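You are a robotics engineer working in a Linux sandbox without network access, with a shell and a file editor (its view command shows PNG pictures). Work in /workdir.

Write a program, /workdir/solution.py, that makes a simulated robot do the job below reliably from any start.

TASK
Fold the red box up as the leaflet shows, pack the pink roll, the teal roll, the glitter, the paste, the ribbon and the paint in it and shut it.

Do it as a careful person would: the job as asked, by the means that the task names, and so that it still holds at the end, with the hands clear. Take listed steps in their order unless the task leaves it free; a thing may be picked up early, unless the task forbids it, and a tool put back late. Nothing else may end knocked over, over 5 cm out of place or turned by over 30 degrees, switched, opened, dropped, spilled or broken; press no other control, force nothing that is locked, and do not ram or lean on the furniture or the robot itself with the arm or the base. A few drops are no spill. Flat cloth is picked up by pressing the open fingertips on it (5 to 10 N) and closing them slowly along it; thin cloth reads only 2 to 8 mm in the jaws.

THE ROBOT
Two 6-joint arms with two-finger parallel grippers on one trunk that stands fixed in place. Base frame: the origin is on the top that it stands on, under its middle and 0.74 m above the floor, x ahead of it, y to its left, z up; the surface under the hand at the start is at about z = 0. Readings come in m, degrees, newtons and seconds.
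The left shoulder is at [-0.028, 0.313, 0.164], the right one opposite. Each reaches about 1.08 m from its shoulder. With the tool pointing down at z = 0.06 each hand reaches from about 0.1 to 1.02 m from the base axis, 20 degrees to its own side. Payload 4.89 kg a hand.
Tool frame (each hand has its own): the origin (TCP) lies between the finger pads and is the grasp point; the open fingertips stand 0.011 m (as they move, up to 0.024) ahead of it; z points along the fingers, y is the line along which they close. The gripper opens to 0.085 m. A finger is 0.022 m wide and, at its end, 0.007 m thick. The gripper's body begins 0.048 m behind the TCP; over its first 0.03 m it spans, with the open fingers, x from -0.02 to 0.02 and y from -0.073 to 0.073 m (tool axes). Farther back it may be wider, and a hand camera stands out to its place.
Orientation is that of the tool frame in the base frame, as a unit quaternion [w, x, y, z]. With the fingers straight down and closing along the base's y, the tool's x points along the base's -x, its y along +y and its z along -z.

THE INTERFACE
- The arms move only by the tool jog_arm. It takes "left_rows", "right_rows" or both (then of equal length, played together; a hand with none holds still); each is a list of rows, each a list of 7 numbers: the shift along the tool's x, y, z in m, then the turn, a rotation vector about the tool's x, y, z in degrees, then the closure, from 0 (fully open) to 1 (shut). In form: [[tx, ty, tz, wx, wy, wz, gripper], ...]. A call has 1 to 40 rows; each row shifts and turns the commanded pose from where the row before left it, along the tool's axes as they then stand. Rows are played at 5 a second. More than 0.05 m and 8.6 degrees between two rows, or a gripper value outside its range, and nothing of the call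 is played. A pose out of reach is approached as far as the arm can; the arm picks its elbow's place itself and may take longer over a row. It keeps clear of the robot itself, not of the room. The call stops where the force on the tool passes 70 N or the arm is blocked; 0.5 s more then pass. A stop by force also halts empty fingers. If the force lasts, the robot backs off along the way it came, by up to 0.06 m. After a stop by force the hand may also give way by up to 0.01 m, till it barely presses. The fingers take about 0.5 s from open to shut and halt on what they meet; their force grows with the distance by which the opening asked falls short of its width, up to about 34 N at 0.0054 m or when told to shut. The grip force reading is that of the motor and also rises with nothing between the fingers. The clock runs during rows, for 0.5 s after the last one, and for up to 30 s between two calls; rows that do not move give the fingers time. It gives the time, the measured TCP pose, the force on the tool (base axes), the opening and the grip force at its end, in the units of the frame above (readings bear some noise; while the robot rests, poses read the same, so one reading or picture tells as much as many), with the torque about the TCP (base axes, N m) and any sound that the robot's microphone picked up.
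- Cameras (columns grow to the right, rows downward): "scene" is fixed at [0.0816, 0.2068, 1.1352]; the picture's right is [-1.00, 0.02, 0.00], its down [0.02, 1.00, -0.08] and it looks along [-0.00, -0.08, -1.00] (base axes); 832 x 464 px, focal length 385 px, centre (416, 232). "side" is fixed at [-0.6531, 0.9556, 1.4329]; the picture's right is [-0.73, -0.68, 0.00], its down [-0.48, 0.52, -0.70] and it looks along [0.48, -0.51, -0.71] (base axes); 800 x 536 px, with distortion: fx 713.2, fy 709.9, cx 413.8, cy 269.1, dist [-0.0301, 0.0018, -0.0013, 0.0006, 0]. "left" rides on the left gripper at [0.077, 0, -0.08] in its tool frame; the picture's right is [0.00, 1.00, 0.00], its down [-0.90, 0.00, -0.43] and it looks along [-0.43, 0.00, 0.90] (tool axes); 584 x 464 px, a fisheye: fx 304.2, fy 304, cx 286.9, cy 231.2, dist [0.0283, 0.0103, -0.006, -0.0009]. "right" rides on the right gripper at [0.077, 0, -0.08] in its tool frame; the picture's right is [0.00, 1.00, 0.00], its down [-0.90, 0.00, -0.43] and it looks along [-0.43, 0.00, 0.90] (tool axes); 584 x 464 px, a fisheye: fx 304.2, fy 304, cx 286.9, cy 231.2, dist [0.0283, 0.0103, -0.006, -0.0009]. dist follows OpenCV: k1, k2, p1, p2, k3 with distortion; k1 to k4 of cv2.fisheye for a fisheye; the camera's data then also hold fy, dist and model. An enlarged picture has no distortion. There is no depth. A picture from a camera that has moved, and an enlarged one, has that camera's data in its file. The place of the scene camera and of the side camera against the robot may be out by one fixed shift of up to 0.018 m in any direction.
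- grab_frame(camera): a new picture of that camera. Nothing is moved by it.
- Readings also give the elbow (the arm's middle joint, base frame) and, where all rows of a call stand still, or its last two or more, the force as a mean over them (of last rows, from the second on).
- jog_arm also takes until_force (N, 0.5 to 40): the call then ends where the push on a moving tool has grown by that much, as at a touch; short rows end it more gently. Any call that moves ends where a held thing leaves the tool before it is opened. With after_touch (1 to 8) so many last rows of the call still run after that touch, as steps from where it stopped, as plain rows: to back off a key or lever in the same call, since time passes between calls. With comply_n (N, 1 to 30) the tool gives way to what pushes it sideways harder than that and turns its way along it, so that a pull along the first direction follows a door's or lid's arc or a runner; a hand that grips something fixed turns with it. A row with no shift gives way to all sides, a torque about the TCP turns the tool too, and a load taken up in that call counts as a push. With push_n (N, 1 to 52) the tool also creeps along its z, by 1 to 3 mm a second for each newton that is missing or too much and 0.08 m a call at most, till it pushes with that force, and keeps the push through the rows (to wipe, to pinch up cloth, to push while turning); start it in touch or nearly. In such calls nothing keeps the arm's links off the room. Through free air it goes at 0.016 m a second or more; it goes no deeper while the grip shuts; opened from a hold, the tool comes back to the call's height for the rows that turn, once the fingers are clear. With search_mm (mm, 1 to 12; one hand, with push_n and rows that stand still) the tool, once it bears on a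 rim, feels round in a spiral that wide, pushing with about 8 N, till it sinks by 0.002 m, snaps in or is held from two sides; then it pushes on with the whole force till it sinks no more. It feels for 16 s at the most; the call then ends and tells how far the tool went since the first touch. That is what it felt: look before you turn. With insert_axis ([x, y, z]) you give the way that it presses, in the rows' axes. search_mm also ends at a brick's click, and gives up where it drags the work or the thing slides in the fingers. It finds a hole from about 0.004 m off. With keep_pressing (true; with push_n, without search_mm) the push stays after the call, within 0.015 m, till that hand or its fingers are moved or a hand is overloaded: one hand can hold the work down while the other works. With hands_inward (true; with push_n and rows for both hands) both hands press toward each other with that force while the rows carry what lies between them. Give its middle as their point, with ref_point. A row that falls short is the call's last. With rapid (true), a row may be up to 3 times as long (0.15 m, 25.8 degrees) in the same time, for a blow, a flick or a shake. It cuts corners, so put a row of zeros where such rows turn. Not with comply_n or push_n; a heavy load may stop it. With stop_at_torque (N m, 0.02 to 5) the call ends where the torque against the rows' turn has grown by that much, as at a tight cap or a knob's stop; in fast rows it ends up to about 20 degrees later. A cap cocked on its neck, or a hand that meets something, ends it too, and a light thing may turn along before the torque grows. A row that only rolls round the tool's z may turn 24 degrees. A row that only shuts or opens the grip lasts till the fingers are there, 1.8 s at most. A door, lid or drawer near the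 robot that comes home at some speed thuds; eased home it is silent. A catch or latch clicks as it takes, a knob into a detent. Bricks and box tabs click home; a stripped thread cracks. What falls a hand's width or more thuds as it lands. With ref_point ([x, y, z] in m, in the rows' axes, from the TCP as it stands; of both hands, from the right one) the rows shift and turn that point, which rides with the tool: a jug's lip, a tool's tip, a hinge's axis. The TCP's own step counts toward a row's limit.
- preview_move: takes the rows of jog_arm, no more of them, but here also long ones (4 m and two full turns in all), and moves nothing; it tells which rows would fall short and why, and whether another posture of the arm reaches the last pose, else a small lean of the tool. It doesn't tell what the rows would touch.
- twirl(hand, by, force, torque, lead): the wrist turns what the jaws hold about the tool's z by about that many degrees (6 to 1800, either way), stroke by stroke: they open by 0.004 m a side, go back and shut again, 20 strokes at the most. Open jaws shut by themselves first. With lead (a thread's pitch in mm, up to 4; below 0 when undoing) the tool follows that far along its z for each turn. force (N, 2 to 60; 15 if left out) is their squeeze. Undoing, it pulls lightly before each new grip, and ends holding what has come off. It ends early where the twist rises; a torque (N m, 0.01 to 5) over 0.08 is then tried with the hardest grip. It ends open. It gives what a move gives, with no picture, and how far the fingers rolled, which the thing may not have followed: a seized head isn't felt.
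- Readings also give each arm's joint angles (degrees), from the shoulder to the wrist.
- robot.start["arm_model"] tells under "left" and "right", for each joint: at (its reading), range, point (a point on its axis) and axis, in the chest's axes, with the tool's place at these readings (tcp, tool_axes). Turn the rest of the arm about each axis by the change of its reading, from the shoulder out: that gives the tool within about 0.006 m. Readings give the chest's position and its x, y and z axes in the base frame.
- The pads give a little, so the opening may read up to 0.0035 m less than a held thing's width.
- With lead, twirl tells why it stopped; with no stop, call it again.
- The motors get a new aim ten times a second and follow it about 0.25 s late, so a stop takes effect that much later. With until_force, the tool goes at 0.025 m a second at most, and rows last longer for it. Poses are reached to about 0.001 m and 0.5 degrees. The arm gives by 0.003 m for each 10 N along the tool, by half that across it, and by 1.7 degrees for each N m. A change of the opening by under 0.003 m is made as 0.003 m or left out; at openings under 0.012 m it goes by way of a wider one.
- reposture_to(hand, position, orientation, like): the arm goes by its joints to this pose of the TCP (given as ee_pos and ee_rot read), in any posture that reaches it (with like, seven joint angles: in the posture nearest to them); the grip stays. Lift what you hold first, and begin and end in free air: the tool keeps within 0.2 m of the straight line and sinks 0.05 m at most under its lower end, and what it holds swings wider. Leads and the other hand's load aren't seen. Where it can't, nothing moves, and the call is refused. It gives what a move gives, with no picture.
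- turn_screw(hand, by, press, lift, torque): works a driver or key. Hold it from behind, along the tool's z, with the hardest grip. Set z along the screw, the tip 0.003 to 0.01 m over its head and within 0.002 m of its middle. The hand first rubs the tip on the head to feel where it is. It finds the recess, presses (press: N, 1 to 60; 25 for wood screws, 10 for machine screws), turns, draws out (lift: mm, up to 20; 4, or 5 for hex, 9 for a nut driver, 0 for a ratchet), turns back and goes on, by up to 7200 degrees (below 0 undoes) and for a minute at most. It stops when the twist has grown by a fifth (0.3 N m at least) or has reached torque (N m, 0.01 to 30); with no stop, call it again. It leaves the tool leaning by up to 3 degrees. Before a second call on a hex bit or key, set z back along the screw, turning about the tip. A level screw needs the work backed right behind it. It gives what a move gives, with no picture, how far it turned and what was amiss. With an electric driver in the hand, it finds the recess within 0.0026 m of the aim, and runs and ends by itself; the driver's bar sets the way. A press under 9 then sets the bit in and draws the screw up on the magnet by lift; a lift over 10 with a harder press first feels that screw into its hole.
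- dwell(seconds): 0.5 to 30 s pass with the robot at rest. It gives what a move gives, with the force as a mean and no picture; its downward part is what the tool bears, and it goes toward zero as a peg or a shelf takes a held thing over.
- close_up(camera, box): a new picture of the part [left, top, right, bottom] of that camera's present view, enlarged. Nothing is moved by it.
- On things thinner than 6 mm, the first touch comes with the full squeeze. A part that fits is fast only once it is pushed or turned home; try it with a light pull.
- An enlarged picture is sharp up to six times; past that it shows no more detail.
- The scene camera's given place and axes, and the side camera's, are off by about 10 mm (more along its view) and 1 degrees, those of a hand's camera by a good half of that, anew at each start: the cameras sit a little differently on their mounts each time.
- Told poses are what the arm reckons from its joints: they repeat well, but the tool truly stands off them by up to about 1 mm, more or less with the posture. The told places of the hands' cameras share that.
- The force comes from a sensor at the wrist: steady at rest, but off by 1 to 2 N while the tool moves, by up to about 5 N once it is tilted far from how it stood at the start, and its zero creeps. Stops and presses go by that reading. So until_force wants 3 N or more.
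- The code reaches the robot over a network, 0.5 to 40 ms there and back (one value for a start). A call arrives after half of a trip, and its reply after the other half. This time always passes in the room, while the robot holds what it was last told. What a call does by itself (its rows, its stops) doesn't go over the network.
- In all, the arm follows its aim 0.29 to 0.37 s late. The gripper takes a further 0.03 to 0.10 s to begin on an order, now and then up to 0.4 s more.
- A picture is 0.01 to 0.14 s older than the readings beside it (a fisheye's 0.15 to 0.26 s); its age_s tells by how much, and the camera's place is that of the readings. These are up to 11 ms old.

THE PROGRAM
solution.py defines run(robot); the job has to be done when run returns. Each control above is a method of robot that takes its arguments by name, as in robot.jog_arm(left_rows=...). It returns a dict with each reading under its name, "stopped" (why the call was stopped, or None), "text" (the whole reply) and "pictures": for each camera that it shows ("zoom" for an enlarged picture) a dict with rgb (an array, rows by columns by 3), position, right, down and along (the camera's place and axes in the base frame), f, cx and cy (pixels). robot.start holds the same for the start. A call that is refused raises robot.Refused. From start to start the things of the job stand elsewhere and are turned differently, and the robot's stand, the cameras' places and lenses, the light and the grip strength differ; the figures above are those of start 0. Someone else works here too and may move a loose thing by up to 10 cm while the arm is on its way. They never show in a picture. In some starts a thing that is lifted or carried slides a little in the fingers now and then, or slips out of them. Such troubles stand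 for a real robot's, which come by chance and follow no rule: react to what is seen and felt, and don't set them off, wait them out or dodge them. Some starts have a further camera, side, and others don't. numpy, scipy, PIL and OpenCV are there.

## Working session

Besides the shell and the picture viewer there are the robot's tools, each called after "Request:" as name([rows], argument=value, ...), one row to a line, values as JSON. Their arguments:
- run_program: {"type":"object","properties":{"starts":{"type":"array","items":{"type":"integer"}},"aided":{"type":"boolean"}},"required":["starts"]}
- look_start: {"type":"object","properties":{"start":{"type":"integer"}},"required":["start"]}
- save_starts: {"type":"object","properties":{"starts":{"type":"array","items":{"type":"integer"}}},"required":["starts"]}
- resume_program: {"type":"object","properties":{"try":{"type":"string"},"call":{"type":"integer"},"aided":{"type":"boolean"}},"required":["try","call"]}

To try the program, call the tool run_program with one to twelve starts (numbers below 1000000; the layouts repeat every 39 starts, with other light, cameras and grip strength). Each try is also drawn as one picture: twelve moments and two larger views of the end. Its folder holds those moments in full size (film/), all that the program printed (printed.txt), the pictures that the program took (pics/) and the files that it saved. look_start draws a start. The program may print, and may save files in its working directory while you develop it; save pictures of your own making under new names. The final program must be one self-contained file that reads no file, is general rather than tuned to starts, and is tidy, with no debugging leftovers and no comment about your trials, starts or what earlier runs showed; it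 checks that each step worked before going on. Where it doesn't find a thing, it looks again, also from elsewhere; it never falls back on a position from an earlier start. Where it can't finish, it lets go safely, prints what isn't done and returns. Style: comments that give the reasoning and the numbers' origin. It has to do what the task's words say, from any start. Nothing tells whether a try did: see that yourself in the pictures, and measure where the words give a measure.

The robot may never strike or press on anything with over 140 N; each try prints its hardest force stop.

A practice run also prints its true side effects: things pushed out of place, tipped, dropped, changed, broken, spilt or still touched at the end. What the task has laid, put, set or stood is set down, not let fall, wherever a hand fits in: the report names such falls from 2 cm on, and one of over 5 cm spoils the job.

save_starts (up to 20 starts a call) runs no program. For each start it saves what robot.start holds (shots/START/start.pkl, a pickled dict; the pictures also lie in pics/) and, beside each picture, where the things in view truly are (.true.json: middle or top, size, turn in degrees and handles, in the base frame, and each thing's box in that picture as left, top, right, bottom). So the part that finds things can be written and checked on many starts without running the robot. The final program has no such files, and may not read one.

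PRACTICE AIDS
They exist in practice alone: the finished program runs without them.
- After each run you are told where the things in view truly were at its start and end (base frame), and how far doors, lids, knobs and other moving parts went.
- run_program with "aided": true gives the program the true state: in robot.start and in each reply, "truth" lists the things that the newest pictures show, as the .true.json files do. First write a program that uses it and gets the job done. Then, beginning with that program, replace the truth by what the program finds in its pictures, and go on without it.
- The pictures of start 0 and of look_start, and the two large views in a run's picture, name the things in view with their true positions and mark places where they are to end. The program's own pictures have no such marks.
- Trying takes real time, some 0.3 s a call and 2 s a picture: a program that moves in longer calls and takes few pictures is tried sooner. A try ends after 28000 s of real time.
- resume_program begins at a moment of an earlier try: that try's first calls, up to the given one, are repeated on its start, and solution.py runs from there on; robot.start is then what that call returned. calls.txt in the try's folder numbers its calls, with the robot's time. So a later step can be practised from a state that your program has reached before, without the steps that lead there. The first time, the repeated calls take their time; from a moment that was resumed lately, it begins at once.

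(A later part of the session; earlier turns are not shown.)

```bash
cd /workdir; cat > summ.py <<'E'
import json,pickle,numpy as np
for s in range(39):
    d=pickle.load(open(f'shots/{s}/start.pkl','rb'))
    T={}
    for c in ['scene','side','left','right']:
        try: t=json.load(open(f'shots/{s}/pics/000_{c}.true.json'))
        except: continue
        for x in t['things']:
            n=x['name']
            if n=='roll': n+=str(x['centre'])
            T[n]=x
    b=T.get('red box'); g=T.get('board of kit goods')
    print(s,'box',b and (b['centre'],b['size'],b['yaw']),'board',g and (g['centre'],g['yaw']), 'L',d['left_ee_pos'],'R',d['right_ee_pos'], list(d['pictures']), d['chest position'])
    print('     ',[(n,x['centre'][:2],x['size'],x['yaw']) for n,x in T.items() if not n.startswith('red box') and n!='board of kit goods' and 'size' in x and 'centre' in x])
E
python3 summ.py
```

```text
0 box ([0.173, 0.063, 0.002], [0.173, 0.143, 0.003], -88.0) board ([0.12, -0.18, 0.004], -90.0) L [0.3878, -0.0232, 0.3506] R [0.3218, -0.3495, 0.3151] ['scene', 'right', 'left', 'side'] [0.0001, 0.0, 0.164]
      [('roll[0.048, -0.142, 0.017]', [0.048, -0.142], [0.042, 0.042, 0.018], -90.0), ('roll[0.048, -0.218, 0.017]', [0.048, -0.218], [0.042, 0.042, 0.018], -90.0), ('glitter', [0.12, -0.142], [0.039, 0.039, 0.019], -90.0), ('paste', [0.12, -0.218], [0.039, 0.039, 0.019], -90.0), ('ribbon', [0.192, -0.142], [0.04, 0.04, 0.018], -90.0), ('paint', [0.192, -0.218], [0.046, 0.034, 0.018], -90.0), ('crimper leaflet', [0.634, -0.15], [0.42, 0.193, 0.265], -90.0)]
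1 box ([0.154, 0.068, 0.002], [0.173, 0.143, 0.003], -105.0) board ([0.137, -0.187, 0.004], -89.0) L [0.3859, -0.0429, 0.3309] R [0.3075, -0.3625, 0.3301] ['scene', 'right', 'left', 'side'] [0.0, -0.0, 0.164]
      [('roll[0.065, -0.15, 0.017]', [0.065, -0.15], [0.042, 0.042, 0.018], -89.0), ('roll[0.066, -0.226, 0.017]', [0.066, -0.226], [0.042, 0.042, 0.018], -89.0), ('glitter', [0.137, -0.149], [0.039, 0.039, 0.019], -89.0), ('paste', [0.138, -0.225], [0.039, 0.039, 0.019], -89.0), ('ribbon', [0.209, -0.148], [0.04, 0.04, 0.018], -89.0), ('paint', [0.21, -0.224], [0.046, 0.034, 0.018], -89.0)]
2 box ([0.167, 0.075, 0.002], [0.173, 0.143, 0.003], -98.0) board None L [0.3885, -0.0048, 0.3645] R [0.3036, -0.3649, 0.3734] ['scene', 'right', 'left', 'side'] [-0.0002, 0.0001, 0.1639]
      [('roll[0.053, -0.163, 0.017]', [0.053, -0.163], [0.042, 0.042, 0.018], -77.0), ('roll[0.069, -0.238, 0.017]', [0.069, -0.238], [0.042, 0.042, 0.018], -77.0), ('glitter', [0.123, -0.148], [0.039, 0.039, 0.019], -77.0), ('paste', [0.14, -0.222], [0.039, 0.039, 0.019], -77.0), ('ribbon', [0.193, -0.132], [0.04, 0.04, 0.018], -77.0), ('paint', [0.21, -0.206], [0.046, 0.034, 0.018], -77.0), ('crimper leaflet', [0.634, -0.15], [0.42, 0.193, 0.265], -90.0)]
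3 box ([0.184, 0.071, 0.002], [0.173, 0.143, 0.003], -91.0) board None L [0.3873, -0.036, 0.3262] R [0.273, -0.3882, 0.3356] ['scene', 'right', 'left', 'side'] [-0.0001, 0.0001, 0.164]
      [('roll[0.048, -0.142, 0.017]', [0.048, -0.142], [0.042, 0.042, 0.018], -90.0), ('roll[0.048, -0.218, 0.017]', [0.048, -0.218], [0.042, 0.042, 0.018], -90.0), ('glitter', [0.12, -0.142], [0.039, 0.039, 0.019], -90.0), ('paste', [0.12, -0.218], [0.039, 0.039, 0.019], -90.0), ('ribbon', [0.192, -0.142], [0.04, 0.04, 0.018], -90.0), ('paint', [0.192, -0.218], [0.046, 0.034, 0.018], -90.0), ('crimper leaflet', [0.634, -0.15], [0.42, 0.193, 0.265], -90.0)]
4 box ([0.184, 0.1, 0.002], [0.173, 0.143, 0.003], -97.0) board ([0.139, -0.178, 0.004], -88.0) L [0.3847, -0.054, 0.3185] R [0.3126, -0.357, 0.3209] ['scene', 'right', 'left', 'side'] [0.0001, -0.0001, 0.1639]
      [('roll[0.066, -0.142, 0.017]', [0.066, -0.142], [0.042, 0.042, 0.018], -88.0), ('roll[0.068, -0.218, 0.017]', [0.068, -0.218], [0.042, 0.042, 0.018], -88.0), ('glitter', [0.138, -0.14], [0.039, 0.039, 0.019], -88.0), ('paste', [0.14, -0.216], [0.039, 0.039, 0.019], -88.0), ('ribbon', [0.21, -0.138], [0.04, 0.04, 0.018], -88.0), ('paint', [0.212, -0.214], [0.046, 0.034, 0.018], -88.0)]
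5 box ([0.142, 0.084, 0.002], [0.173, 0.143, 0.003], -91.0) board None L [0.3878, -0.0222, 0.3029] R [0.2692, -0.391, 0.3394] ['scene', 'right', 'left', 'side'] [0.0002, 0.0001, 0.1642]
      [('roll[0.048, -0.142, 0.017]', [0.048, -0.142], [0.042, 0.042, 0.018], -90.0), ('roll[0.048, -0.218, 0.017]', [0.048, -0.218], [0.042, 0.042, 0.018], -90.0), ('glitter', [0.12, -0.142], [0.039, 0.039, 0.019], -90.0), ('paste', [0.12, -0.218], [0.039, 0.039, 0.019], -90.0), ('ribbon', [0.192, -0.142], [0.04, 0.04, 0.018], -90.0), ('paint', [0.192, -0.218], [0.046, 0.034, 0.018], -90.0), ('crimper leaflet', [0.634, -0.15], [0.42, 0.193, 0.265], -90.0)]
6 box ([0.185, 0.076, 0.002], [0.173, 0.143, 0.003], -95.0) board None L [0.4671, -0.088, 0.3349] R [0.2845, -0.3795, 0.3851] ['scene', 'right', 'left', 'side'] [0.0, -0.0, 0.164]
      [('roll[0.062, -0.141, 0.017]', [0.062, -0.141], [0.042, 0.042, 0.018], -92.0), ('roll[0.059, -0.217, 0.017]', [0.059, -0.217], [0.042, 0.042, 0.018], -92.0), ('glitter', [0.134, -0.143], [0.039, 0.039, 0.019], -92.0), ('paste', [0.131, -0.219], [0.039, 0.039, 0.019], -92.0), ('ribbon', [0.206, -0.146], [0.04, 0.04, 0.018], -92.0), ('paint', [0.203, -0.222], [0.046, 0.034, 0.018], -92.0)]
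7 box ([0.168, 0.102, 0.002], [0.173, 0.143, 0.003], -95.0) board ([0.148, -0.184, 0.004], -96.0) L [0.3858, -0.0468, 0.3963] R [0.2633, -0.3952, 0.3571] ['scene', 'right', 'left', 'side'] [0.0, 0.0001, 0.1641]
      [('roll[0.08, -0.139, 0.017]', [0.08, -0.139], [0.042, 0.042, 0.018], -96.0), ('roll[0.072, -0.215, 0.017]', [0.072, -0.215], [0.042, 0.042, 0.018], -96.0), ('glitter', [0.152, -0.146], [0.039, 0.039, 0.019], -96.0), ('paste', [0.144, -0.222], [0.039, 0.039, 0.019], -96.0), ('ribbon', [0.223, -0.154], [0.04, 0.04, 0.018], -96.0), ('paint', [0.216, -0.229], [0.046, 0.034, 0.018], -96.0), ('crimper leaflet', [0.634, -0.15], [0.42, 0.193, 0.265], -90.0)]
8 box ([0.183, 0.095, 0.002], [0.173, 0.143, 0.003], -92.0) board None L [0.389, -0.0003, 0.3252] R [0.285, -0.3794, 0.3021] ['scene', 'right', 'left', 'side'] [0.0001, -0.0002, 0.164]
      [('roll[0.07, -0.147, 0.017]', [0.07, -0.147], [0.042, 0.042, 0.018], -86.0), ('roll[0.076, -0.222, 0.017]', [0.076, -0.222], [0.042, 0.042, 0.018], -86.0), ('glitter', [0.142, -0.141], [0.039, 0.039, 0.019], -86.0), ('paste', [0.148, -0.217], [0.039, 0.039, 0.019], -86.0), ('ribbon', [0.214, -0.136], [0.04, 0.04, 0.018], -86.0), ('paint', [0.22, -0.212], [0.046, 0.034, 0.018], -86.0), ('crimper leaflet', [0.634, -0.15], [0.42, 0.193, 0.265], -90.0)]
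9 box ([0.18, 0.064, 0.002], [0.173, 0.143, 0.003], -90.0) board ([0.143, -0.182, 0.004], -99.0) L [0.3858, -0.0501, 0.3751] R [0.291, -0.3757, 0.3233] ['scene', 'right', 'left', 'side'] [0.0, 0.0, 0.1638]
      [('roll[0.077, -0.133, 0.017]', [0.077, -0.133], [0.042, 0.042, 0.018], -99.0), ('roll[0.066, -0.209, 0.017]', [0.066, -0.209], [0.042, 0.042, 0.018], -99.0), ('glitter', [0.149, -0.144], [0.039, 0.039, 0.019], -99.0), ('paste', [0.137, -0.219], [0.039, 0.039, 0.019], -99.0), ('ribbon', [0.22, -0.155], [0.04, 0.04, 0.018], -99.0), ('paint', [0.208, -0.23], [0.046, 0.034, 0.018], -99.0), ('crimper leaflet', [0.634, -0.15], [0.42, 0.193, 0.265], -90.0)]
10 box ([0.167, 0.087, 0.002], [0.173, 0.143, 0.003], -111.0) board None L [0.3886, -0.0053, 0.3099] R [0.2757, -0.3862, 0.3058] ['scene', 'right', 'left', 'side'] [-0.0, 0.0001, 0.1641]
      [('roll[0.079, -0.134, 0.017]', [0.079, -0.134], [0.042, 0.042, 0.018], -95.0), ('roll[0.072, -0.21, 0.017]', [0.072, -0.21], [0.042, 0.042, 0.018], -95.0), ('glitter', [0.151, -0.141], [0.039, 0.039, 0.019], -95.0), ('paste', [0.144, -0.216], [0.039, 0.039, 0.019], -95.0), ('ribbon', [0.222, -0.148], [0.04, 0.04, 0.018], -95.0), ('paint', [0.215, -0.223], [0.046, 0.034, 0.018], -95.0), ('crimper leaflet', [0.634, -0.15], [0.42, 0.193, 0.265], -90.0)]
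11 box ([0.144, 0.075, 0.002], [0.173, 0.143, 0.003], -84.0) board ([0.129, -0.183, 0.004], -98.0) L [0.4744, -0.0203, 0.3226] R [0.31, -0.3596, 0.3269] ['scene', 'right', 'left', 'side'] [-0.0001, -0.0001, 0.1639]
      [('roll[0.063, -0.135, 0.017]', [0.063, -0.135], [0.042, 0.042, 0.018], -98.0), ('roll[0.052, -0.21, 0.017]', [0.052, -0.21], [0.042, 0.042, 0.018], -98.0), ('glitter', [0.135, -0.146], [0.039, 0.039, 0.019], -98.0), ('paste', [0.124, -0.221], [0.039, 0.039, 0.019], -98.0), ('ribbon', [0.206, -0.156], [0.04, 0.04, 0.018], -98.0), ('paint', [0.195, -0.231], [0.046, 0.034, 0.018], -98.0), ('crimper leaflet', [0.634, -0.15], [0.42, 0.193, 0.265], -90.0)]
12 box ([0.188, 0.1, 0.002], [0.173, 0.143, 0.003], -97.0) board None L [0.3884, -0.0013, 0.3102] R [0.2877, -0.3777, 0.3136] ['scene', 'right', 'left', 'side'] [-0.0, -0.0001, 0.1639]
      [('roll[0.07, -0.141, 0.017]', [0.07, -0.141], [0.042, 0.042, 0.018], -97.0), ('roll[0.061, -0.216, 0.017]', [0.061, -0.216], [0.042, 0.042, 0.018], -97.0), ('glitter', [0.141, -0.149], [0.039, 0.039, 0.019], -97.0), ('paste', [0.133, -0.224], [0.039, 0.039, 0.019], -97.0), ('ribbon', [0.213, -0.157], [0.04, 0.04, 0.018], -97.0), ('paint', [0.204, -0.233], [0.046, 0.034, 0.018], -97.0)]
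13 box ([0.173, 0.078, 0.002], [0.173, 0.143, 0.003], -106.0) board ([0.133, -0.181, 0.004], -82.0) L [0.3886, -0.0011, 0.3539] R [0.3081, -0.3608, 0.2945] ['scene', 'right', 'left', 'side'] [0.0002, 0.0001, 0.164]
      [('roll[0.056, -0.154, 0.017]', [0.056, -0.154], [0.042, 0.042, 0.018], -82.0), ('roll[0.067, -0.229, 0.017]', [0.067, -0.229], [0.042, 0.042, 0.018], -82.0), ('glitter', [0.127, -0.144], [0.039, 0.039, 0.019], -82.0), ('paste', [0.138, -0.219], [0.039, 0.039, 0.019], -82.0), ('ribbon', [0.199, -0.134], [0.04, 0.04, 0.018], -82.0), ('paint', [0.209, -0.209], [0.046, 0.034, 0.018], -82.0)]
14 box ([0.17, 0.096, 0.002], [0.173, 0.143, 0.003], -84.0) board None L [0.3849, -0.0534, 0.3244] R [0.2656, -0.3929, 0.3973] ['scene', 'right', 'left', 'side'] [0.0, 0.0, 0.1639]
      [('roll[0.064, -0.144, 0.017]', [0.064, -0.144], [0.042, 0.042, 0.018], -90.0), ('roll[0.065, -0.22, 0.017]', [0.065, -0.22], [0.042, 0.042, 0.018], -90.0), ('glitter', [0.136, -0.143], [0.039, 0.039, 0.019], -90.0), ('paste', [0.137, -0.219], [0.039, 0.039, 0.019], -90.0), ('ribbon', [0.208, -0.143], [0.04, 0.04, 0.018], -90.0), ('paint', [0.209, -0.219], [0.046, 0.034, 0.018], -90.0), ('crimper leaflet', [0.634, -0.15], [0.42, 0.193, 0.265], -90.0)]
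15 box ([0.151, 0.084, 0.002], [0.173, 0.143, 0.003], -103.0) board None L [0.3873, -0.027, 0.3052] R [0.2786, -0.3844, 0.3548] ['scene', 'right', 'left', 'side'] [0.0, -0.0002, 0.164]
      [('roll[0.078, -0.143, 0.017]', [0.078, -0.143], [0.042, 0.042, 0.018], -95.0), ('roll[0.072, -0.219, 0.017]', [0.072, -0.219], [0.042, 0.042, 0.018], -95.0), ('glitter', [0.15, -0.149], [0.039, 0.039, 0.019], -95.0), ('paste', [0.144, -0.224], [0.039, 0.039, 0.019], -95.0), ('ribbon', [0.222, -0.154], [0.04, 0.04, 0.018], -95.0), ('paint', [0.216, -0.23], [0.046, 0.034, 0.018], -95.0)]
16 box ([0.154, 0.094, 0.002], [0.173, 0.143, 0.003], -83.0) board None L [0.3876, -0.0338, 0.3692] R [0.258, -0.3983, 0.4006] ['scene', 'right', 'left', 'side'] [0.0001, 0.0, 0.164]
      [('roll[0.071, -0.129, 0.017]', [0.071, -0.129], [0.042, 0.042, 0.018], -103.0), ('roll[0.054, -0.203, 0.017]', [0.054, -0.203], [0.042, 0.042, 0.018], -103.0), ('glitter', [0.141, -0.145], [0.039, 0.039, 0.019], -103.0), ('paste', [0.124, -0.219], [0.039, 0.039, 0.019], -103.0), ('ribbon', [0.211, -0.162], [0.04, 0.04, 0.018], -103.0), ('paint', [0.194, -0.236], [0.046, 0.034, 0.018], -103.0), ('crimper leaflet', [0.634, -0.15], [0.42, 0.193, 0.265], -90.0)]
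17 box ([0.15, 0.068, 0.002], [0.173, 0.143, 0.003], -77.0) board ([0.12, -0.186, 0.004], -94.0) L [0.3826, -0.0668, 0.3787] R [0.3241, -0.3466, 0.3081] ['scene', 'right', 'left', 'side'] [0.0001, -0.0001, 0.1638]
      [('roll[0.051, -0.143, 0.017]', [0.051, -0.143], [0.042, 0.042, 0.018], -94.0), ('roll[0.045, -0.218, 0.017]', [0.045, -0.218], [0.042, 0.042, 0.018], -94.0), ('glitter', [0.123, -0.148], [0.039, 0.039, 0.019], -94.0), ('paste', [0.117, -0.224], [0.039, 0.039, 0.019], -94.0), ('ribbon', [0.195, -0.154], [0.04, 0.04, 0.018], -94.0), ('paint', [0.189, -0.23], [0.046, 0.034, 0.018], -94.0), ('crimper leaflet', [0.634, -0.15], [0.42, 0.193, 0.265], -90.0)]
18 box ([0.176, 0.083, 0.002], [0.173, 0.143, 0.003], -104.0) board None L [0.3886, -0.0018, 0.3113] R [0.3292, -0.342, 0.402] ['scene', 'right', 'left', 'side'] [0.0001, -0.0, 0.164]
      [('roll[0.046, -0.155, 0.017]', [0.046, -0.155], [0.042, 0.042, 0.018], -79.0), ('roll[0.061, -0.23, 0.017]', [0.061, -0.23], [0.042, 0.042, 0.018], -79.0), ('glitter', [0.117, -0.141], [0.039, 0.039, 0.019], -79.0), ('paste', [0.132, -0.216], [0.039, 0.039, 0.019], -79.0), ('ribbon', [0.188, -0.127], [0.04, 0.04, 0.018], -79.0), ('paint', [0.202, -0.202], [0.046, 0.034, 0.018], -79.0), ('crimper leaflet', [0.634, -0.15], [0.42, 0.193, 0.265], -90.0)]
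19 box ([0.16, 0.093, 0.002], [0.173, 0.143, 0.003], -92.0) board ([0.144, -0.176, 0.004], -96.0) L [0.3883, -0.0009, 0.3692] R [0.3053, -0.3637, 0.3325] ['scene', 'right', 'left', 'side'] [-0.0, 0.0001, 0.1641]
      [('roll[0.077, -0.13, 0.017]', [0.077, -0.13], [0.042, 0.042, 0.018], -96.0), ('roll[0.069, -0.206, 0.017]', [0.069, -0.206], [0.042, 0.042, 0.018], -96.0), ('glitter', [0.149, -0.139], [0.039, 0.039, 0.019], -96.0), ('paste', [0.14, -0.214], [0.039, 0.039, 0.019], -96.0), ('ribbon', [0.22, -0.147], [0.04, 0.04, 0.018], -96.0), ('paint', [0.212, -0.222], [0.046, 0.034, 0.018], -96.0)]
20 box ([0.184, 0.062, 0.002], [0.173, 0.143, 0.003], -95.0) board None L [0.3883, -0.0137, 0.3687] R [0.2803, -0.3834, 0.3988] ['scene', 'right', 'left', 'side'] [0.0, 0.0001, 0.164]
      [('roll[0.076, -0.135, 0.017]', [0.076, -0.135], [0.042, 0.042, 0.018], -90.0), ('roll[0.075, -0.211, 0.017]', [0.075, -0.211], [0.042, 0.042, 0.018], -90.0), ('glitter', [0.148, -0.135], [0.039, 0.039, 0.019], -90.0), ('paste', [0.147, -0.211], [0.039, 0.039, 0.019], -90.0), ('ribbon', [0.22, -0.135], [0.04, 0.04, 0.018], -90.0), ('paint', [0.219, -0.211], [0.046, 0.034, 0.018], -90.0), ('crimper leaflet', [0.634, -0.15], [0.42, 0.193, 0.265], -90.0)]
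21 box ([0.15, 0.065, 0.002], [0.173, 0.143, 0.003], -89.0) board None L [0.3865, -0.0403, 0.312] R [0.2953, -0.3718, 0.4015] ['scene', 'right', 'left', 'side'] [0.0002, 0.0001, 0.164]
      [('roll[0.064, -0.14, 0.017]', [0.064, -0.14], [0.042, 0.042, 0.018], -96.0), ('roll[0.057, -0.216, 0.017]', [0.057, -0.216], [0.042, 0.042, 0.018], -96.0), ('glitter', [0.136, -0.147], [0.039, 0.039, 0.019], -96.0), ('paste', [0.129, -0.223], [0.039, 0.039, 0.019], -96.0), ('ribbon', [0.208, -0.154], [0.04, 0.04, 0.018], -96.0), ('paint', [0.201, -0.23], [0.046, 0.034, 0.018], -96.0), ('crimper leaflet', [0.634, -0.15], [0.42, 0.193, 0.265], -90.0)]
22 box ([0.173, 0.077, 0.002], [0.173, 0.143, 0.003], -96.0) board None L [0.3886, -0.005, 0.3537] R [0.2864, -0.3786, 0.3827] ['scene', 'right', 'left', 'side'] [0.0002, 0.0001, 0.1641]
      [('roll[0.083, -0.123, 0.017]', [0.083, -0.123], [0.042, 0.042, 0.018], -102.0), ('roll[0.068, -0.197, 0.017]', [0.068, -0.197], [0.042, 0.042, 0.018], -102.0), ('glitter', [0.153, -0.137], [0.039, 0.039, 0.019], -102.0), ('paste', [0.138, -0.211], [0.039, 0.039, 0.019], -102.0), ('ribbon', [0.224, -0.151], [0.04, 0.04, 0.018], -102.0), ('paint', [0.209, -0.226], [0.046, 0.034, 0.018], -102.0), ('crimper leaflet', [0.634, -0.15], [0.42, 0.193, 0.265], -90.0)]
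23 box ([0.173, 0.098, 0.002], [0.173, 0.143, 0.003], -119.0) board None L [0.3846, -0.0566, 0.3594] R [0.3128, -0.3571, 0.3803] ['scene', 'right', 'left', 'side'] [0.0001, 0.0, 0.164]
      [('roll[0.045, -0.158, 0.017]', [0.045, -0.158], [0.042, 0.042, 0.018], -79.0), ('roll[0.06, -0.232, 0.017]', [0.06, -0.232], [0.042, 0.042, 0.018], -79.0), ('glitter', [0.115, -0.144], [0.039, 0.039, 0.019], -79.0), ('paste', [0.13, -0.218], [0.039, 0.039, 0.019], -79.0), ('ribbon', [0.186, -0.129], [0.04, 0.04, 0.018], -79.0), ('paint', [0.201, -0.204], [0.046, 0.034, 0.018], -79.0), ('crimper leaflet', [0.634, -0.15], [0.42, 0.193, 0.265], -90.0)]
24 box ([0.183, 0.091, 0.002], [0.173, 0.143, 0.003], -92.0) board None L [0.3872, -0.0286, 0.3055] R [0.3225, -0.3483, 0.3944] ['scene', 'right', 'left', 'side'] [-0.0002, -0.0001, 0.1639]
      [('roll[0.056, -0.129, 0.017]', [0.056, -0.129], [0.042, 0.042, 0.018], -95.0), ('roll[0.05, -0.205, 0.017]', [0.05, -0.205], [0.042, 0.042, 0.018], -95.0), ('glitter', [0.128, -0.135], [0.039, 0.039, 0.019], -95.0), ('paste', [0.121, -0.211], [0.039, 0.039, 0.019], -95.0), ('ribbon', [0.2, -0.142], [0.04, 0.04, 0.018], -95.0), ('paint', [0.193, -0.218], [0.046, 0.034, 0.018], -95.0), ('crimper leaflet', [0.634, -0.15], [0.42, 0.193, 0.265], -90.0)]
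25 box ([0.153, 0.064, 0.002], [0.173, 0.143, 0.003], -84.0) board None L [0.3864, -0.0352, 0.3892] R [0.2609, -0.3965, 0.4009] ['scene', 'right', 'left', 'side'] [0.0001, -0.0, 0.164]
      [('roll[0.072, -0.151, 0.017]', [0.072, -0.151], [0.042, 0.042, 0.018], -87.0), ('roll[0.077, -0.226, 0.017]', [0.077, -0.226], [0.042, 0.042, 0.018], -87.0), ('glitter', [0.144, -0.146], [0.039, 0.039, 0.019], -87.0), ('paste', [0.148, -0.222], [0.039, 0.039, 0.019], -87.0), ('ribbon', [0.216, -0.142], [0.04, 0.04, 0.018], -87.0), ('paint', [0.22, -0.218], [0.046, 0.034, 0.018], -87.0), ('crimper leaflet', [0.634, -0.15], [0.42, 0.193, 0.265], -90.0)]
26 box ([0.183, 0.075, 0.002], [0.173, 0.143, 0.003], -103.0) board ([0.147, -0.181, 0.004], -95.0) L [0.3887, -0.0022, 0.3768] R [0.3063, -0.3625, 0.3172] ['scene', 'right', 'left', 'side'] [-0.0, 0.0001, 0.1641]
      [('roll[0.079, -0.137, 0.017]', [0.079, -0.137], [0.042, 0.042, 0.018], -95.0), ('roll[0.072, -0.212, 0.017]', [0.072, -0.212], [0.042, 0.042, 0.018], -95.0), ('glitter', [0.15, -0.143], [0.039, 0.039, 0.019], -95.0), ('paste', [0.143, -0.219], [0.039, 0.039, 0.019], -95.0), ('ribbon', [0.222, -0.15], [0.04, 0.04, 0.018], -95.0), ('paint', [0.215, -0.226], [0.046, 0.034, 0.018], -95.0), ('crimper leaflet', [0.634, -0.15], [0.42, 0.193, 0.265], -90.0)]
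27 box ([0.158, 0.075, 0.002], [0.173, 0.143, 0.003], -96.0) board ([0.128, -0.183, 0.004], -89.0) L [0.3854, -0.0464, 0.3997] R [0.2775, -0.385, 0.2959] ['scene', 'right', 'left', 'side'] [0.0001, 0.0001, 0.164]
      [('roll[0.055, -0.147, 0.017]', [0.055, -0.147], [0.042, 0.042, 0.018], -89.0), ('roll[0.057, -0.223, 0.017]', [0.057, -0.223], [0.042, 0.042, 0.018], -89.0), ('glitter', [0.127, -0.145], [0.039, 0.039, 0.019], -89.0), ('paste', [0.129, -0.221], [0.039, 0.039, 0.019], -89.0), ('ribbon', [0.199, -0.143], [0.04, 0.04, 0.018], -89.0), ('paint', [0.201, -0.219], [0.046, 0.034, 0.018], -89.0), ('crimper leaflet', [0.634, -0.15], [0.42, 0.193, 0.265], -90.0)]
28 box ([0.17, 0.057, 0.002], [0.173, 0.143, 0.003], -91.0) board None L [0.3868, -0.0317, 0.3057] R [0.2966, -0.3709, 0.3347] ['scene', 'right', 'left', 'side'] [-0.0001, -0.0001, 0.1639]
      [('roll[0.052, -0.135, 0.017]', [0.052, -0.135], [0.042, 0.042, 0.018], -91.0), ('roll[0.05, -0.211, 0.017]', [0.05, -0.211], [0.042, 0.042, 0.018], -91.0), ('glitter', [0.124, -0.137], [0.039, 0.039, 0.019], -91.0), ('paste', [0.122, -0.213], [0.039, 0.039, 0.019], -91.0), ('ribbon', [0.196, -0.139], [0.04, 0.04, 0.018], -91.0), ('paint', [0.194, -0.215], [0.046, 0.034, 0.018], -91.0)]
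29 box ([0.159, 0.064, 0.002], [0.173, 0.143, 0.003], -81.0) board None L [0.3867, -0.04, 0.3459] R [0.3131, -0.3564, 0.3399] ['scene', 'right', 'left', 'side'] [0.0, 0.0001, 0.164]
      [('roll[0.048, -0.142, 0.017]', [0.048, -0.142], [0.042, 0.042, 0.018], -90.0), ('roll[0.048, -0.218, 0.017]', [0.048, -0.218], [0.042, 0.042, 0.018], -90.0), ('glitter', [0.12, -0.142], [0.039, 0.039, 0.019], -90.0), ('paste', [0.12, -0.218], [0.039, 0.039, 0.019], -90.0), ('ribbon', [0.192, -0.142], [0.04, 0.04, 0.018], -90.0), ('paint', [0.192, -0.218], [0.046, 0.034, 0.018], -90.0), ('crimper leaflet', [0.634, -0.15], [0.42, 0.193, 0.265], -90.0)]
30 box ([0.185, 0.059, 0.002], [0.173, 0.143, 0.003], -90.0) board None L [0.3863, -0.0427, 0.4007] R [0.3153, -0.355, 0.3991] ['scene', 'right', 'left', 'side'] [-0.0, 0.0, 0.164]
      [('roll[0.069, -0.141, 0.017]', [0.069, -0.141], [0.042, 0.042, 0.018], -90.0), ('roll[0.069, -0.217, 0.017]', [0.069, -0.217], [0.042, 0.042, 0.018], -90.0), ('glitter', [0.141, -0.14], [0.039, 0.039, 0.019], -90.0), ('paste', [0.141, -0.216], [0.039, 0.039, 0.019], -90.0), ('ribbon', [0.213, -0.14], [0.04, 0.04, 0.018], -90.0), ('paint', [0.213, -0.216], [0.046, 0.034, 0.018], -90.0), ('crimper leaflet', [0.634, -0.15], [0.42, 0.193, 0.265], -90.0)]
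31 box ([0.153, 0.089, 0.002], [0.173, 0.143, 0.003], -99.0) board ([0.136, -0.174, 0.004], -95.0) L [0.3835, -0.0616, 0.3918] R [0.3835, -0.2819, 0.2714] ['scene', 'right', 'left', 'side'] [-0.0, 0.0, 0.1641]
      [('roll[0.068, -0.13, 0.017]', [0.068, -0.13], [0.042, 0.042, 0.018], -95.0), ('roll[0.061, -0.206, 0.017]', [0.061, -0.206], [0.042, 0.042, 0.018], -95.0), ('glitter', [0.14, -0.136], [0.039, 0.039, 0.019], -95.0), ('paste', [0.133, -0.212], [0.039, 0.039, 0.019], -95.0), ('ribbon', [0.211, -0.142], [0.04, 0.04, 0.018], -95.0), ('paint', [0.205, -0.218], [0.046, 0.034, 0.018], -95.0), ('crimper leaflet', [0.634, -0.15], [0.42, 0.193, 0.265], -90.0)]
32 box ([0.152, 0.092, 0.002], [0.173, 0.143, 0.003], -98.0) board None L [0.4748, -0.0164, 0.3227] R [0.2731, -0.3878, 0.3843] ['scene', 'right', 'left', 'side'] [0.0, -0.0001, 0.1641]
      [('roll[0.067, -0.162, 0.017]', [0.067, -0.162], [0.042, 0.042, 0.018], -79.0), ('roll[0.081, -0.237, 0.017]', [0.081, -0.237], [0.042, 0.042, 0.018], -79.0), ('glitter', [0.138, -0.148], [0.039, 0.039, 0.019], -79.0), ('paste', [0.152, -0.223], [0.039, 0.039, 0.019], -79.0), ('ribbon', [0.208, -0.135], [0.04, 0.04, 0.018], -79.0), ('paint', [0.223, -0.209], [0.046, 0.034, 0.018], -79.0), ('crimper leaflet', [0.634, -0.15], [0.42, 0.193, 0.265], -90.0), ('doll leaflet', [0.634, 0.3], [0.42, 0.193, 0.265], -90.0)]
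33 box ([0.175, 0.058, 0.002], [0.173, 0.143, 0.003], -93.0) board ([0.12, -0.184, 0.004], -89.0) L [0.3865, -0.0426, 0.3868] R [0.2817, -0.3818, 0.3628] ['scene', 'right', 'left', 'side'] [-0.0001, -0.0, 0.164]
      [('roll[0.047, -0.147, 0.017]', [0.047, -0.147], [0.042, 0.042, 0.018], -89.0), ('roll[0.049, -0.223, 0.017]', [0.049, -0.223], [0.042, 0.042, 0.018], -89.0), ('glitter', [0.119, -0.146], [0.039, 0.039, 0.019], -89.0), ('paste', [0.121, -0.222], [0.039, 0.039, 0.019], -89.0), ('ribbon', [0.191, -0.144], [0.04, 0.04, 0.018], -89.0), ('paint', [0.193, -0.22], [0.046, 0.034, 0.018], -89.0)]
34 box ([0.16, 0.068, 0.002], [0.173, 0.143, 0.003], -87.0) board None L [0.3878, -0.0154, 0.3458] R [0.2783, -0.3851, 0.3392] ['scene', 'right', 'left', 'side'] [-0.0, -0.0001, 0.1641]
      [('roll[0.063, -0.134, 0.017]', [0.063, -0.134], [0.042, 0.042, 0.018], -90.0), ('roll[0.062, -0.21, 0.017]', [0.062, -0.21], [0.042, 0.042, 0.018], -90.0), ('glitter', [0.135, -0.134], [0.039, 0.039, 0.019], -90.0), ('paste', [0.134, -0.21], [0.039, 0.039, 0.019], -90.0), ('ribbon', [0.207, -0.134], [0.04, 0.04, 0.018], -90.0), ('paint', [0.206, -0.21], [0.046, 0.034, 0.018], -90.0), ('crimper leaflet', [0.634, -0.15], [0.42, 0.193, 0.265], -90.0)]
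35 box ([0.16, 0.096, 0.002], [0.173, 0.143, 0.003], -93.0) board None L [0.3872, -0.0263, 0.2994] R [0.3844, -0.2819, 0.2994] ['scene', 'right', 'left', 'side'] [0.0, -0.0, 0.1639]
      [('roll[0.047, -0.147, 0.017]', [0.047, -0.147], [0.042, 0.042, 0.018], -88.0), ('roll[0.049, -0.223, 0.017]', [0.049, -0.223], [0.042, 0.042, 0.018], -88.0), ('glitter', [0.119, -0.145], [0.039, 0.039, 0.019], -88.0), ('paste', [0.121, -0.221], [0.039, 0.039, 0.019], -88.0), ('ribbon', [0.191, -0.142], [0.04, 0.04, 0.018], -88.0), ('paint', [0.193, -0.218], [0.046, 0.034, 0.018], -88.0)]
36 box ([0.183, 0.075, 0.002], [0.173, 0.143, 0.003], -88.0) board None L [0.3809, -0.0745, 0.4034] R [0.2573, -0.3983, 0.3967] ['scene', 'right', 'left', 'side'] [0.0001, -0.0001, 0.164]
      [('roll[0.062, -0.14, 0.017]', [0.062, -0.14], [0.042, 0.042, 0.018], -98.0), ('roll[0.052, -0.215, 0.017]', [0.052, -0.215], [0.042, 0.042, 0.018], -98.0), ('glitter', [0.133, -0.149], [0.039, 0.039, 0.019], -98.0), ('paste', [0.123, -0.224], [0.039, 0.039, 0.019], -98.0), ('ribbon', [0.204, -0.159], [0.04, 0.04, 0.018], -98.0), ('paint', [0.194, -0.234], [0.046, 0.034, 0.018], -98.0), ('crimper leaflet', [0.634, -0.15], [0.42, 0.193, 0.265], -90.0)]
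37 box ([0.169, 0.085, 0.002], [0.173, 0.143, 0.003], -97.0) board None L [0.3851, -0.0488, 0.3376] R [0.3162, -0.3533, 0.3492] ['scene', 'right', 'left', 'side'] [0.0, -0.0, 0.164]
      [('roll[0.066, -0.147, 0.017]', [0.066, -0.147], [0.042, 0.042, 0.018], -91.0), ('roll[0.064, -0.223, 0.017]', [0.064, -0.223], [0.042, 0.042, 0.018], -91.0), ('glitter', [0.138, -0.148], [0.039, 0.039, 0.019], -91.0), ('paste', [0.136, -0.224], [0.039, 0.039, 0.019], -91.0), ('ribbon', [0.21, -0.15], [0.04, 0.04, 0.018], -91.0), ('paint', [0.208, -0.226], [0.046, 0.034, 0.018], -91.0), ('crimper leaflet', [0.634, -0.15], [0.42, 0.193, 0.265], -90.0)]
38 box ([0.174, 0.103, 0.002], [0.173, 0.143, 0.003], -104.0) board None L [0.3881, -0.0132, 0.386] R [0.2636, -0.3946, 0.3782] ['scene', 'right', 'left', 'side'] [0.0, 0.0001, 0.1638]
      [('roll[0.048, -0.142, 0.017]', [0.048, -0.142], [0.042, 0.042, 0.018], -90.0), ('roll[0.048, -0.218, 0.017]', [0.048, -0.218], [0.042, 0.042, 0.018], -90.0), ('glitter', [0.12, -0.142], [0.039, 0.039, 0.019], -90.0), ('paste', [0.12, -0.218], [0.039, 0.039, 0.019], -90.0), ('ribbon', [0.192, -0.142], [0.04, 0.04, 0.018], -90.0), ('paint', [0.192, -0.218], [0.046, 0.034, 0.018], -90.0), ('doll leaflet', [0.634, 0.3], [0.42, 0.193, 0.265], -90.0)]
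```

```bash
cd /workdir; python3 -c "
import cv2,numpy as np
ims=[cv2.imread(f'shots/{s}/pics/000_scene.png') for s in [1,2,10,17,23,29]]
print([i.shape for i in ims])
cv2.imwrite('/tmp/m.png',np.vstack([np.hstack(ims[i:i+2]) for i in (0,2,4)]))
"; cat shots/*/pics/000_side.true.json | python3 -c "
import sys,json,re
t=sys.stdin.read()
print(sorted(set(re.findall(r'\"name\": \"([^\"]*)\"',t))))
"; for s in 1 2 10 17 23 29; do cat shots/$s/pics/000_scene.json; echo;  cat shots/$s/pics/000_left.json; echo; done
```

```text
[(464, 832, 3), (464, 832, 3), (464, 832, 3), (464, 832, 3), (464, 832, 3), (464, 832, 3)]
['board of kit goods', 'crimper leaflet', 'doll leaflet', 'glitter', 'paint', 'paste', 'red box', 'red box back wall', 'red box inside', 'red box left back ear', 'red box left lid wing', 'red box lid', 'red box lid flap', 'red box right back ear', 'red box right lid wing', 'red box right side', 'ribbon', 'roll']
{"position": [-0.086, 0.0031, 0.8116], "right": [0.0428, -0.9991, 0.0], "down": [-0.9079, -0.0389, -0.4173], "along": [0.4169, 0.0179, -0.9088], "f": 325.5, "cx": 416.0, "cy": 232.0, "age_s": 0.042}
{"position": [0.3093, -0.0424, 0.4105], "right": [-0.0009, 1.0, 0.0015], "down": [0.9028, 0.0001, 0.43], "along": [0.43, 0.0018, -0.9028], "f": 304.2, "cx": 286.9, "cy": 231.2, "fy": 304.0, "dist": [0.0283, 0.0103, -0.006, -0.0009], "model": "fisheye", "age_s": 0.209}
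{"position": [-0.0826, -0.0246, 0.8171], "right": [-0.3031, -0.953, 0.0], "down": [-0.8353, 0.2657, -0.4812], "along": [0.4586, -0.1459, -0.8766], "f": 286.6, "cx": 416.0, "cy": 232.0, "age_s": 0.053}
{"position": [0.3122, -0.0045, 0.4443], "right": [-0.0004, 1.0, -0.0005], "down": [0.9037, 0.0006, 0.4281], "along": [0.4281, -0.0002, -0.9037], "f": 304.2, "cx": 286.9, "cy": 231.2, "fy": 304.0, "dist": [0.0283, 0.0103, -0.006, -0.0009], "model": "fisheye", "age_s": 0.186}
{"position": [-0.084, 0.0058, 0.8131], "right": [0.0765, -0.9971, 0.0], "down": [-0.8972, -0.0688, -0.4362], "along": [0.4349, 0.0334, -0.8999], "f": 354.5, "cx": 416.0, "cy": 232.0, "age_s": 0.032}
{"position": [0.3121, -0.0056, 0.3893], "right": [0.0008, 1.0, 0.0004], "down": [0.9031, -0.0008, 0.4294], "along": [0.4294, 0.0, -0.9031], "f": 304.2, "cx": 286.9, "cy": 231.2, "fy": 304.0, "dist": [0.0283, 0.0103, -0.006, -0.0009], "model": "fisheye", "age_s": 0.25}
{"position": [-0.0247, 0.0803, 1.1323], "right": [-0.3155, -0.9489, 0.0], "down": [-0.9251, 0.3076, -0.2228], "along": [0.2115, -0.0703, -0.9749], "f": 631.2, "cx": 416.0, "cy": 232.0, "age_s": 0.092}
{"position": [0.3064, -0.067, 0.4549], "right": [0.0007, 1.0, -0.0], "down": [0.9029, -0.0006, 0.43], "along": [0.43, -0.0004, -0.9029], "f": 304.2, "cx": 286.9, "cy": 231.2, "fy": 304.0, "dist": [0.0283, 0.0103, -0.006, -0.0009], "model": "fisheye", "age_s": 0.192}
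{"position": [-0.0771, -0.018, 0.8204], "right": [-0.2109, -0.9775, 0.0], "down": [-0.8377, 0.1807, -0.5154], "along": [0.5038, -0.1087, -0.857], "f": 280.0, "cx": 416.0, "cy": 232.0, "age_s": 0.017}
{"position": [0.309, -0.0571, 0.4353], "right": [-0.0004, 1.0, 0.0004], "down": [0.9022, 0.0002, 0.4314], "along": [0.4314, 0.0005, -0.9022], "f": 304.2, "cx": 286.9, "cy": 231.2, "fy": 304.0, "dist": [0.0283, 0.0103, -0.006, -0.0009], "model": "fisheye", "age_s": 0.197}
{"position": [-0.1021, -0.0232, 0.804], "right": [-0.3712, -0.9286, 0.0], "down": [-0.8814, 0.3523, -0.3146], "along": [0.2921, -0.1168, -0.9492], "f": 359.2, "cx": 416.0, "cy": 232.0, "age_s": 0.049}
{"position": [0.3093, -0.0404, 0.4256], "right": [-0.0011, 1.0, -0.0007], "down": [0.9023, 0.0013, 0.4311], "along": [0.4311, -0.0002, -0.9023], "f": 304.2, "cx": 286.9, "cy": 231.2, "fy": 304.0, "dist": [0.0283, 0.0103, -0.006, -0.0009], "model": "fisheye", "age_s": 0.194}
```

View /tmp/m.png

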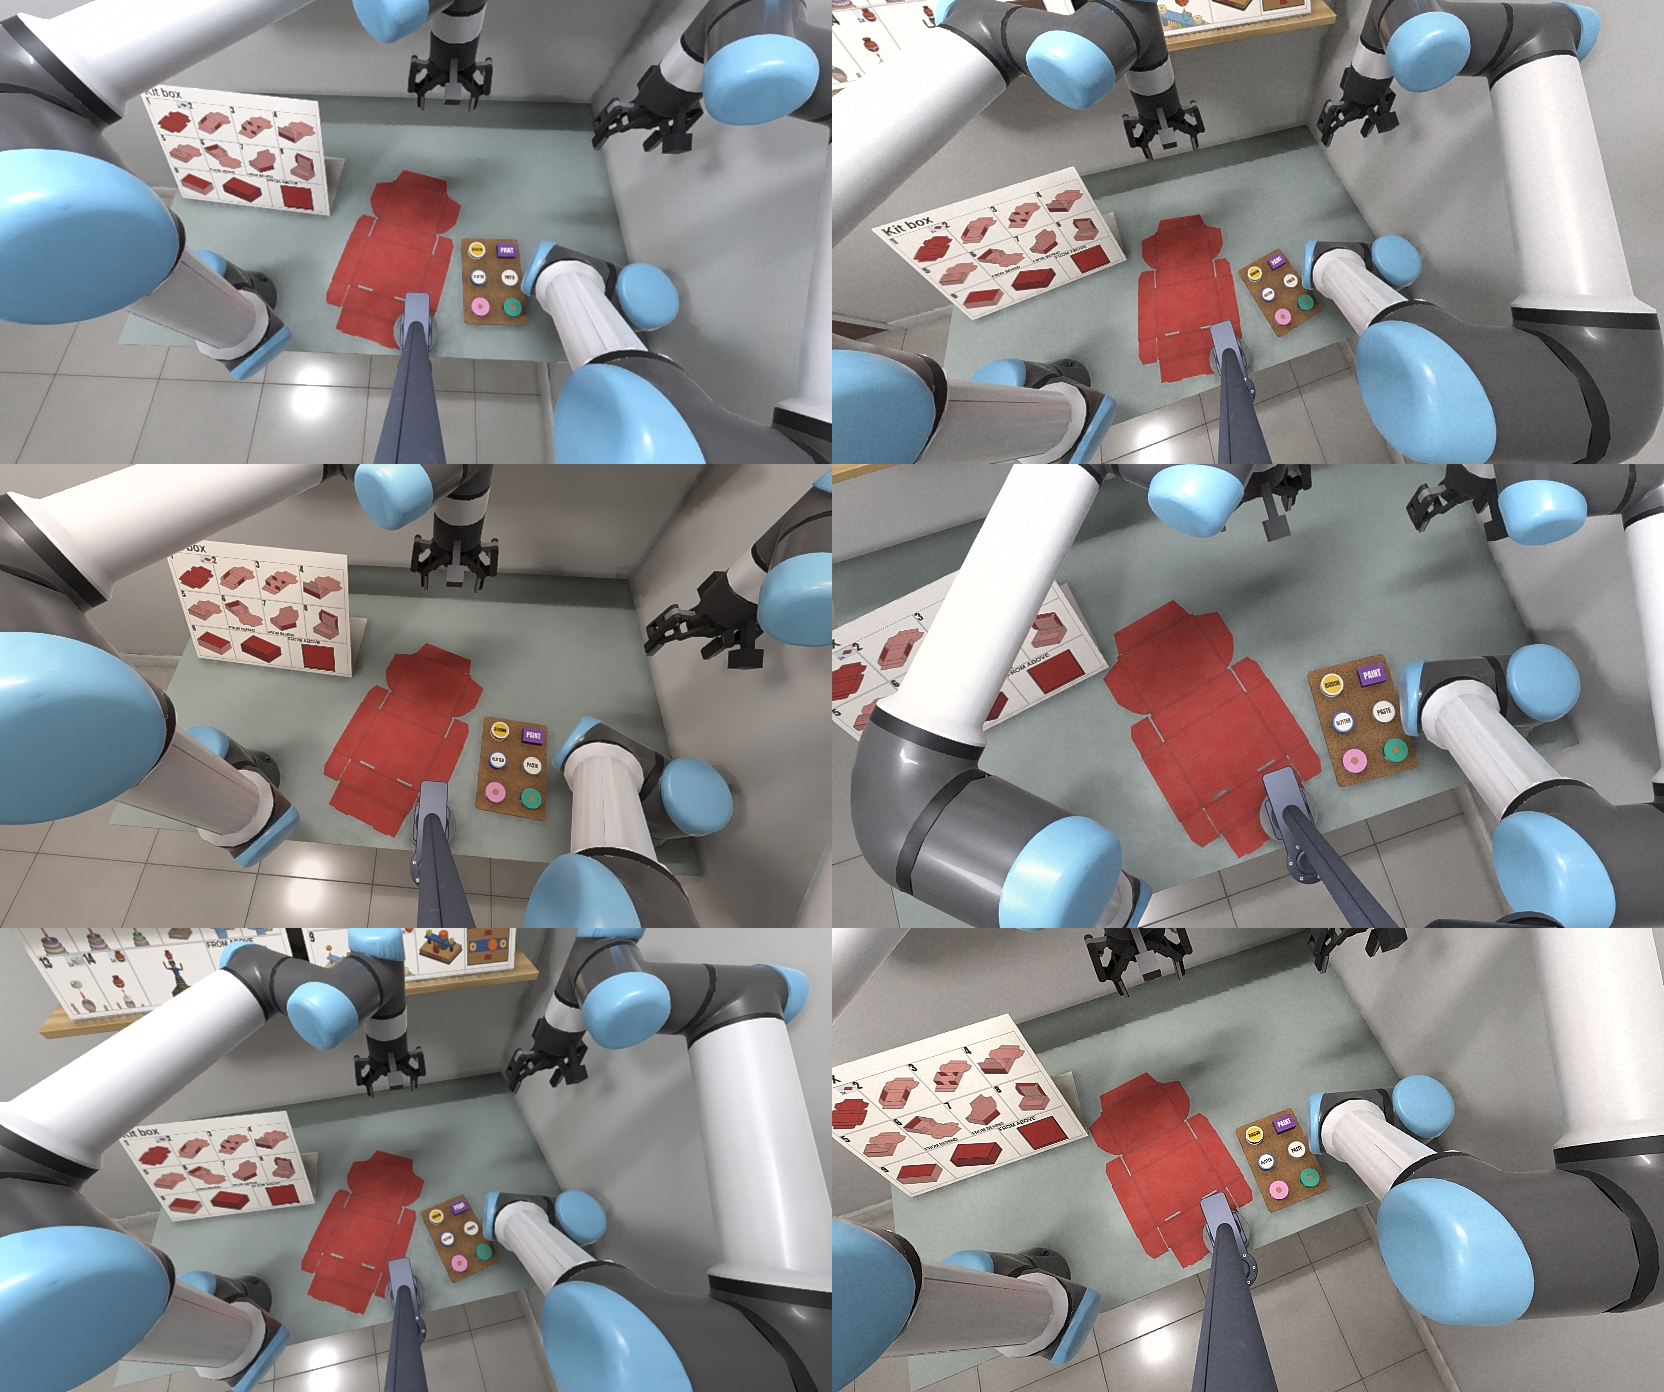

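```bash
cd /workdir; cat > solution.py <<'E'
import numpy as np, os, sys, time
from scipy.spatial.transform import Rotation as Rot
def pose(r,h):
    q=r[h+'_ee_rot']; return np.array(r[h+'_ee_pos']),Rot.from_quat([q[1],q[2],q[3],q[0]]).as_matrix()
def rows(p0,R0,p1,R1,g):
    rv=Rot.from_matrix(R0.T@R1).as_rotvec()
    n=int(max(1,np.ceil(np.linalg.norm(p1-p0)/0.04),np.ceil(np.degrees(np.linalg.norm(rv))/8)))
    out=[];R=R0
    for i in range(n):
        out.append([*map(float,R.T@(p1-p0)/n),*map(float,np.degrees(rv)/n),g]); R=R@Rot.from_rotvec(rv/n).as_matrix()
    return out
DOWN=np.diag([-1.,1,-1])
def run(robot):
    print(os.getcwd(),os.listdir('.'),os.path.exists('/workdir/shots'),sys.version, dir(robot))
    r=robot.start
    print(r.get('truth'))
    def go(h,p,R):
        nonlocal r
        p0,R0=pose(r,h)
        r=robot.jog_arm(**{h+'_rows':rows(p0,R0,np.array(p),R,0)})
        print(r['text'],list(r['pictures']))
    z=robot.close_up(camera='scene',box=[140,85,340,215]); print(z['text'])
    go('left',[0.30,0.07,0.25],Rot.from_euler('y',25,degrees=True).as_matrix()@DOWN)
    x=robot.grab_frame(camera='left'); print(x['text'],x.keys(), x.get('truth'))
    go('left',[0.20,0.07,0.12],Rot.from_euler('y',25,degrees=True).as_matrix()@DOWN)
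    x=robot.grab_frame(camera='left')
    go('left',[0.30,0.07,0.12],Rot.from_euler('y',25,degrees=True).as_matrix()@DOWN)
    x=robot.grab_frame(camera='left')
    go('left',[0.40,0.07,0.12],Rot.from_euler('y',25,degrees=True).as_matrix()@DOWN)
    x=robot.grab_frame(camera='left')
    for b in [[140,85,240,150],[235,90,335,155],[150,130,250,200],[240,140,340,215]]:
        robot.close_up(camera='scene',box=b)
E
```

```text
(no output)
```

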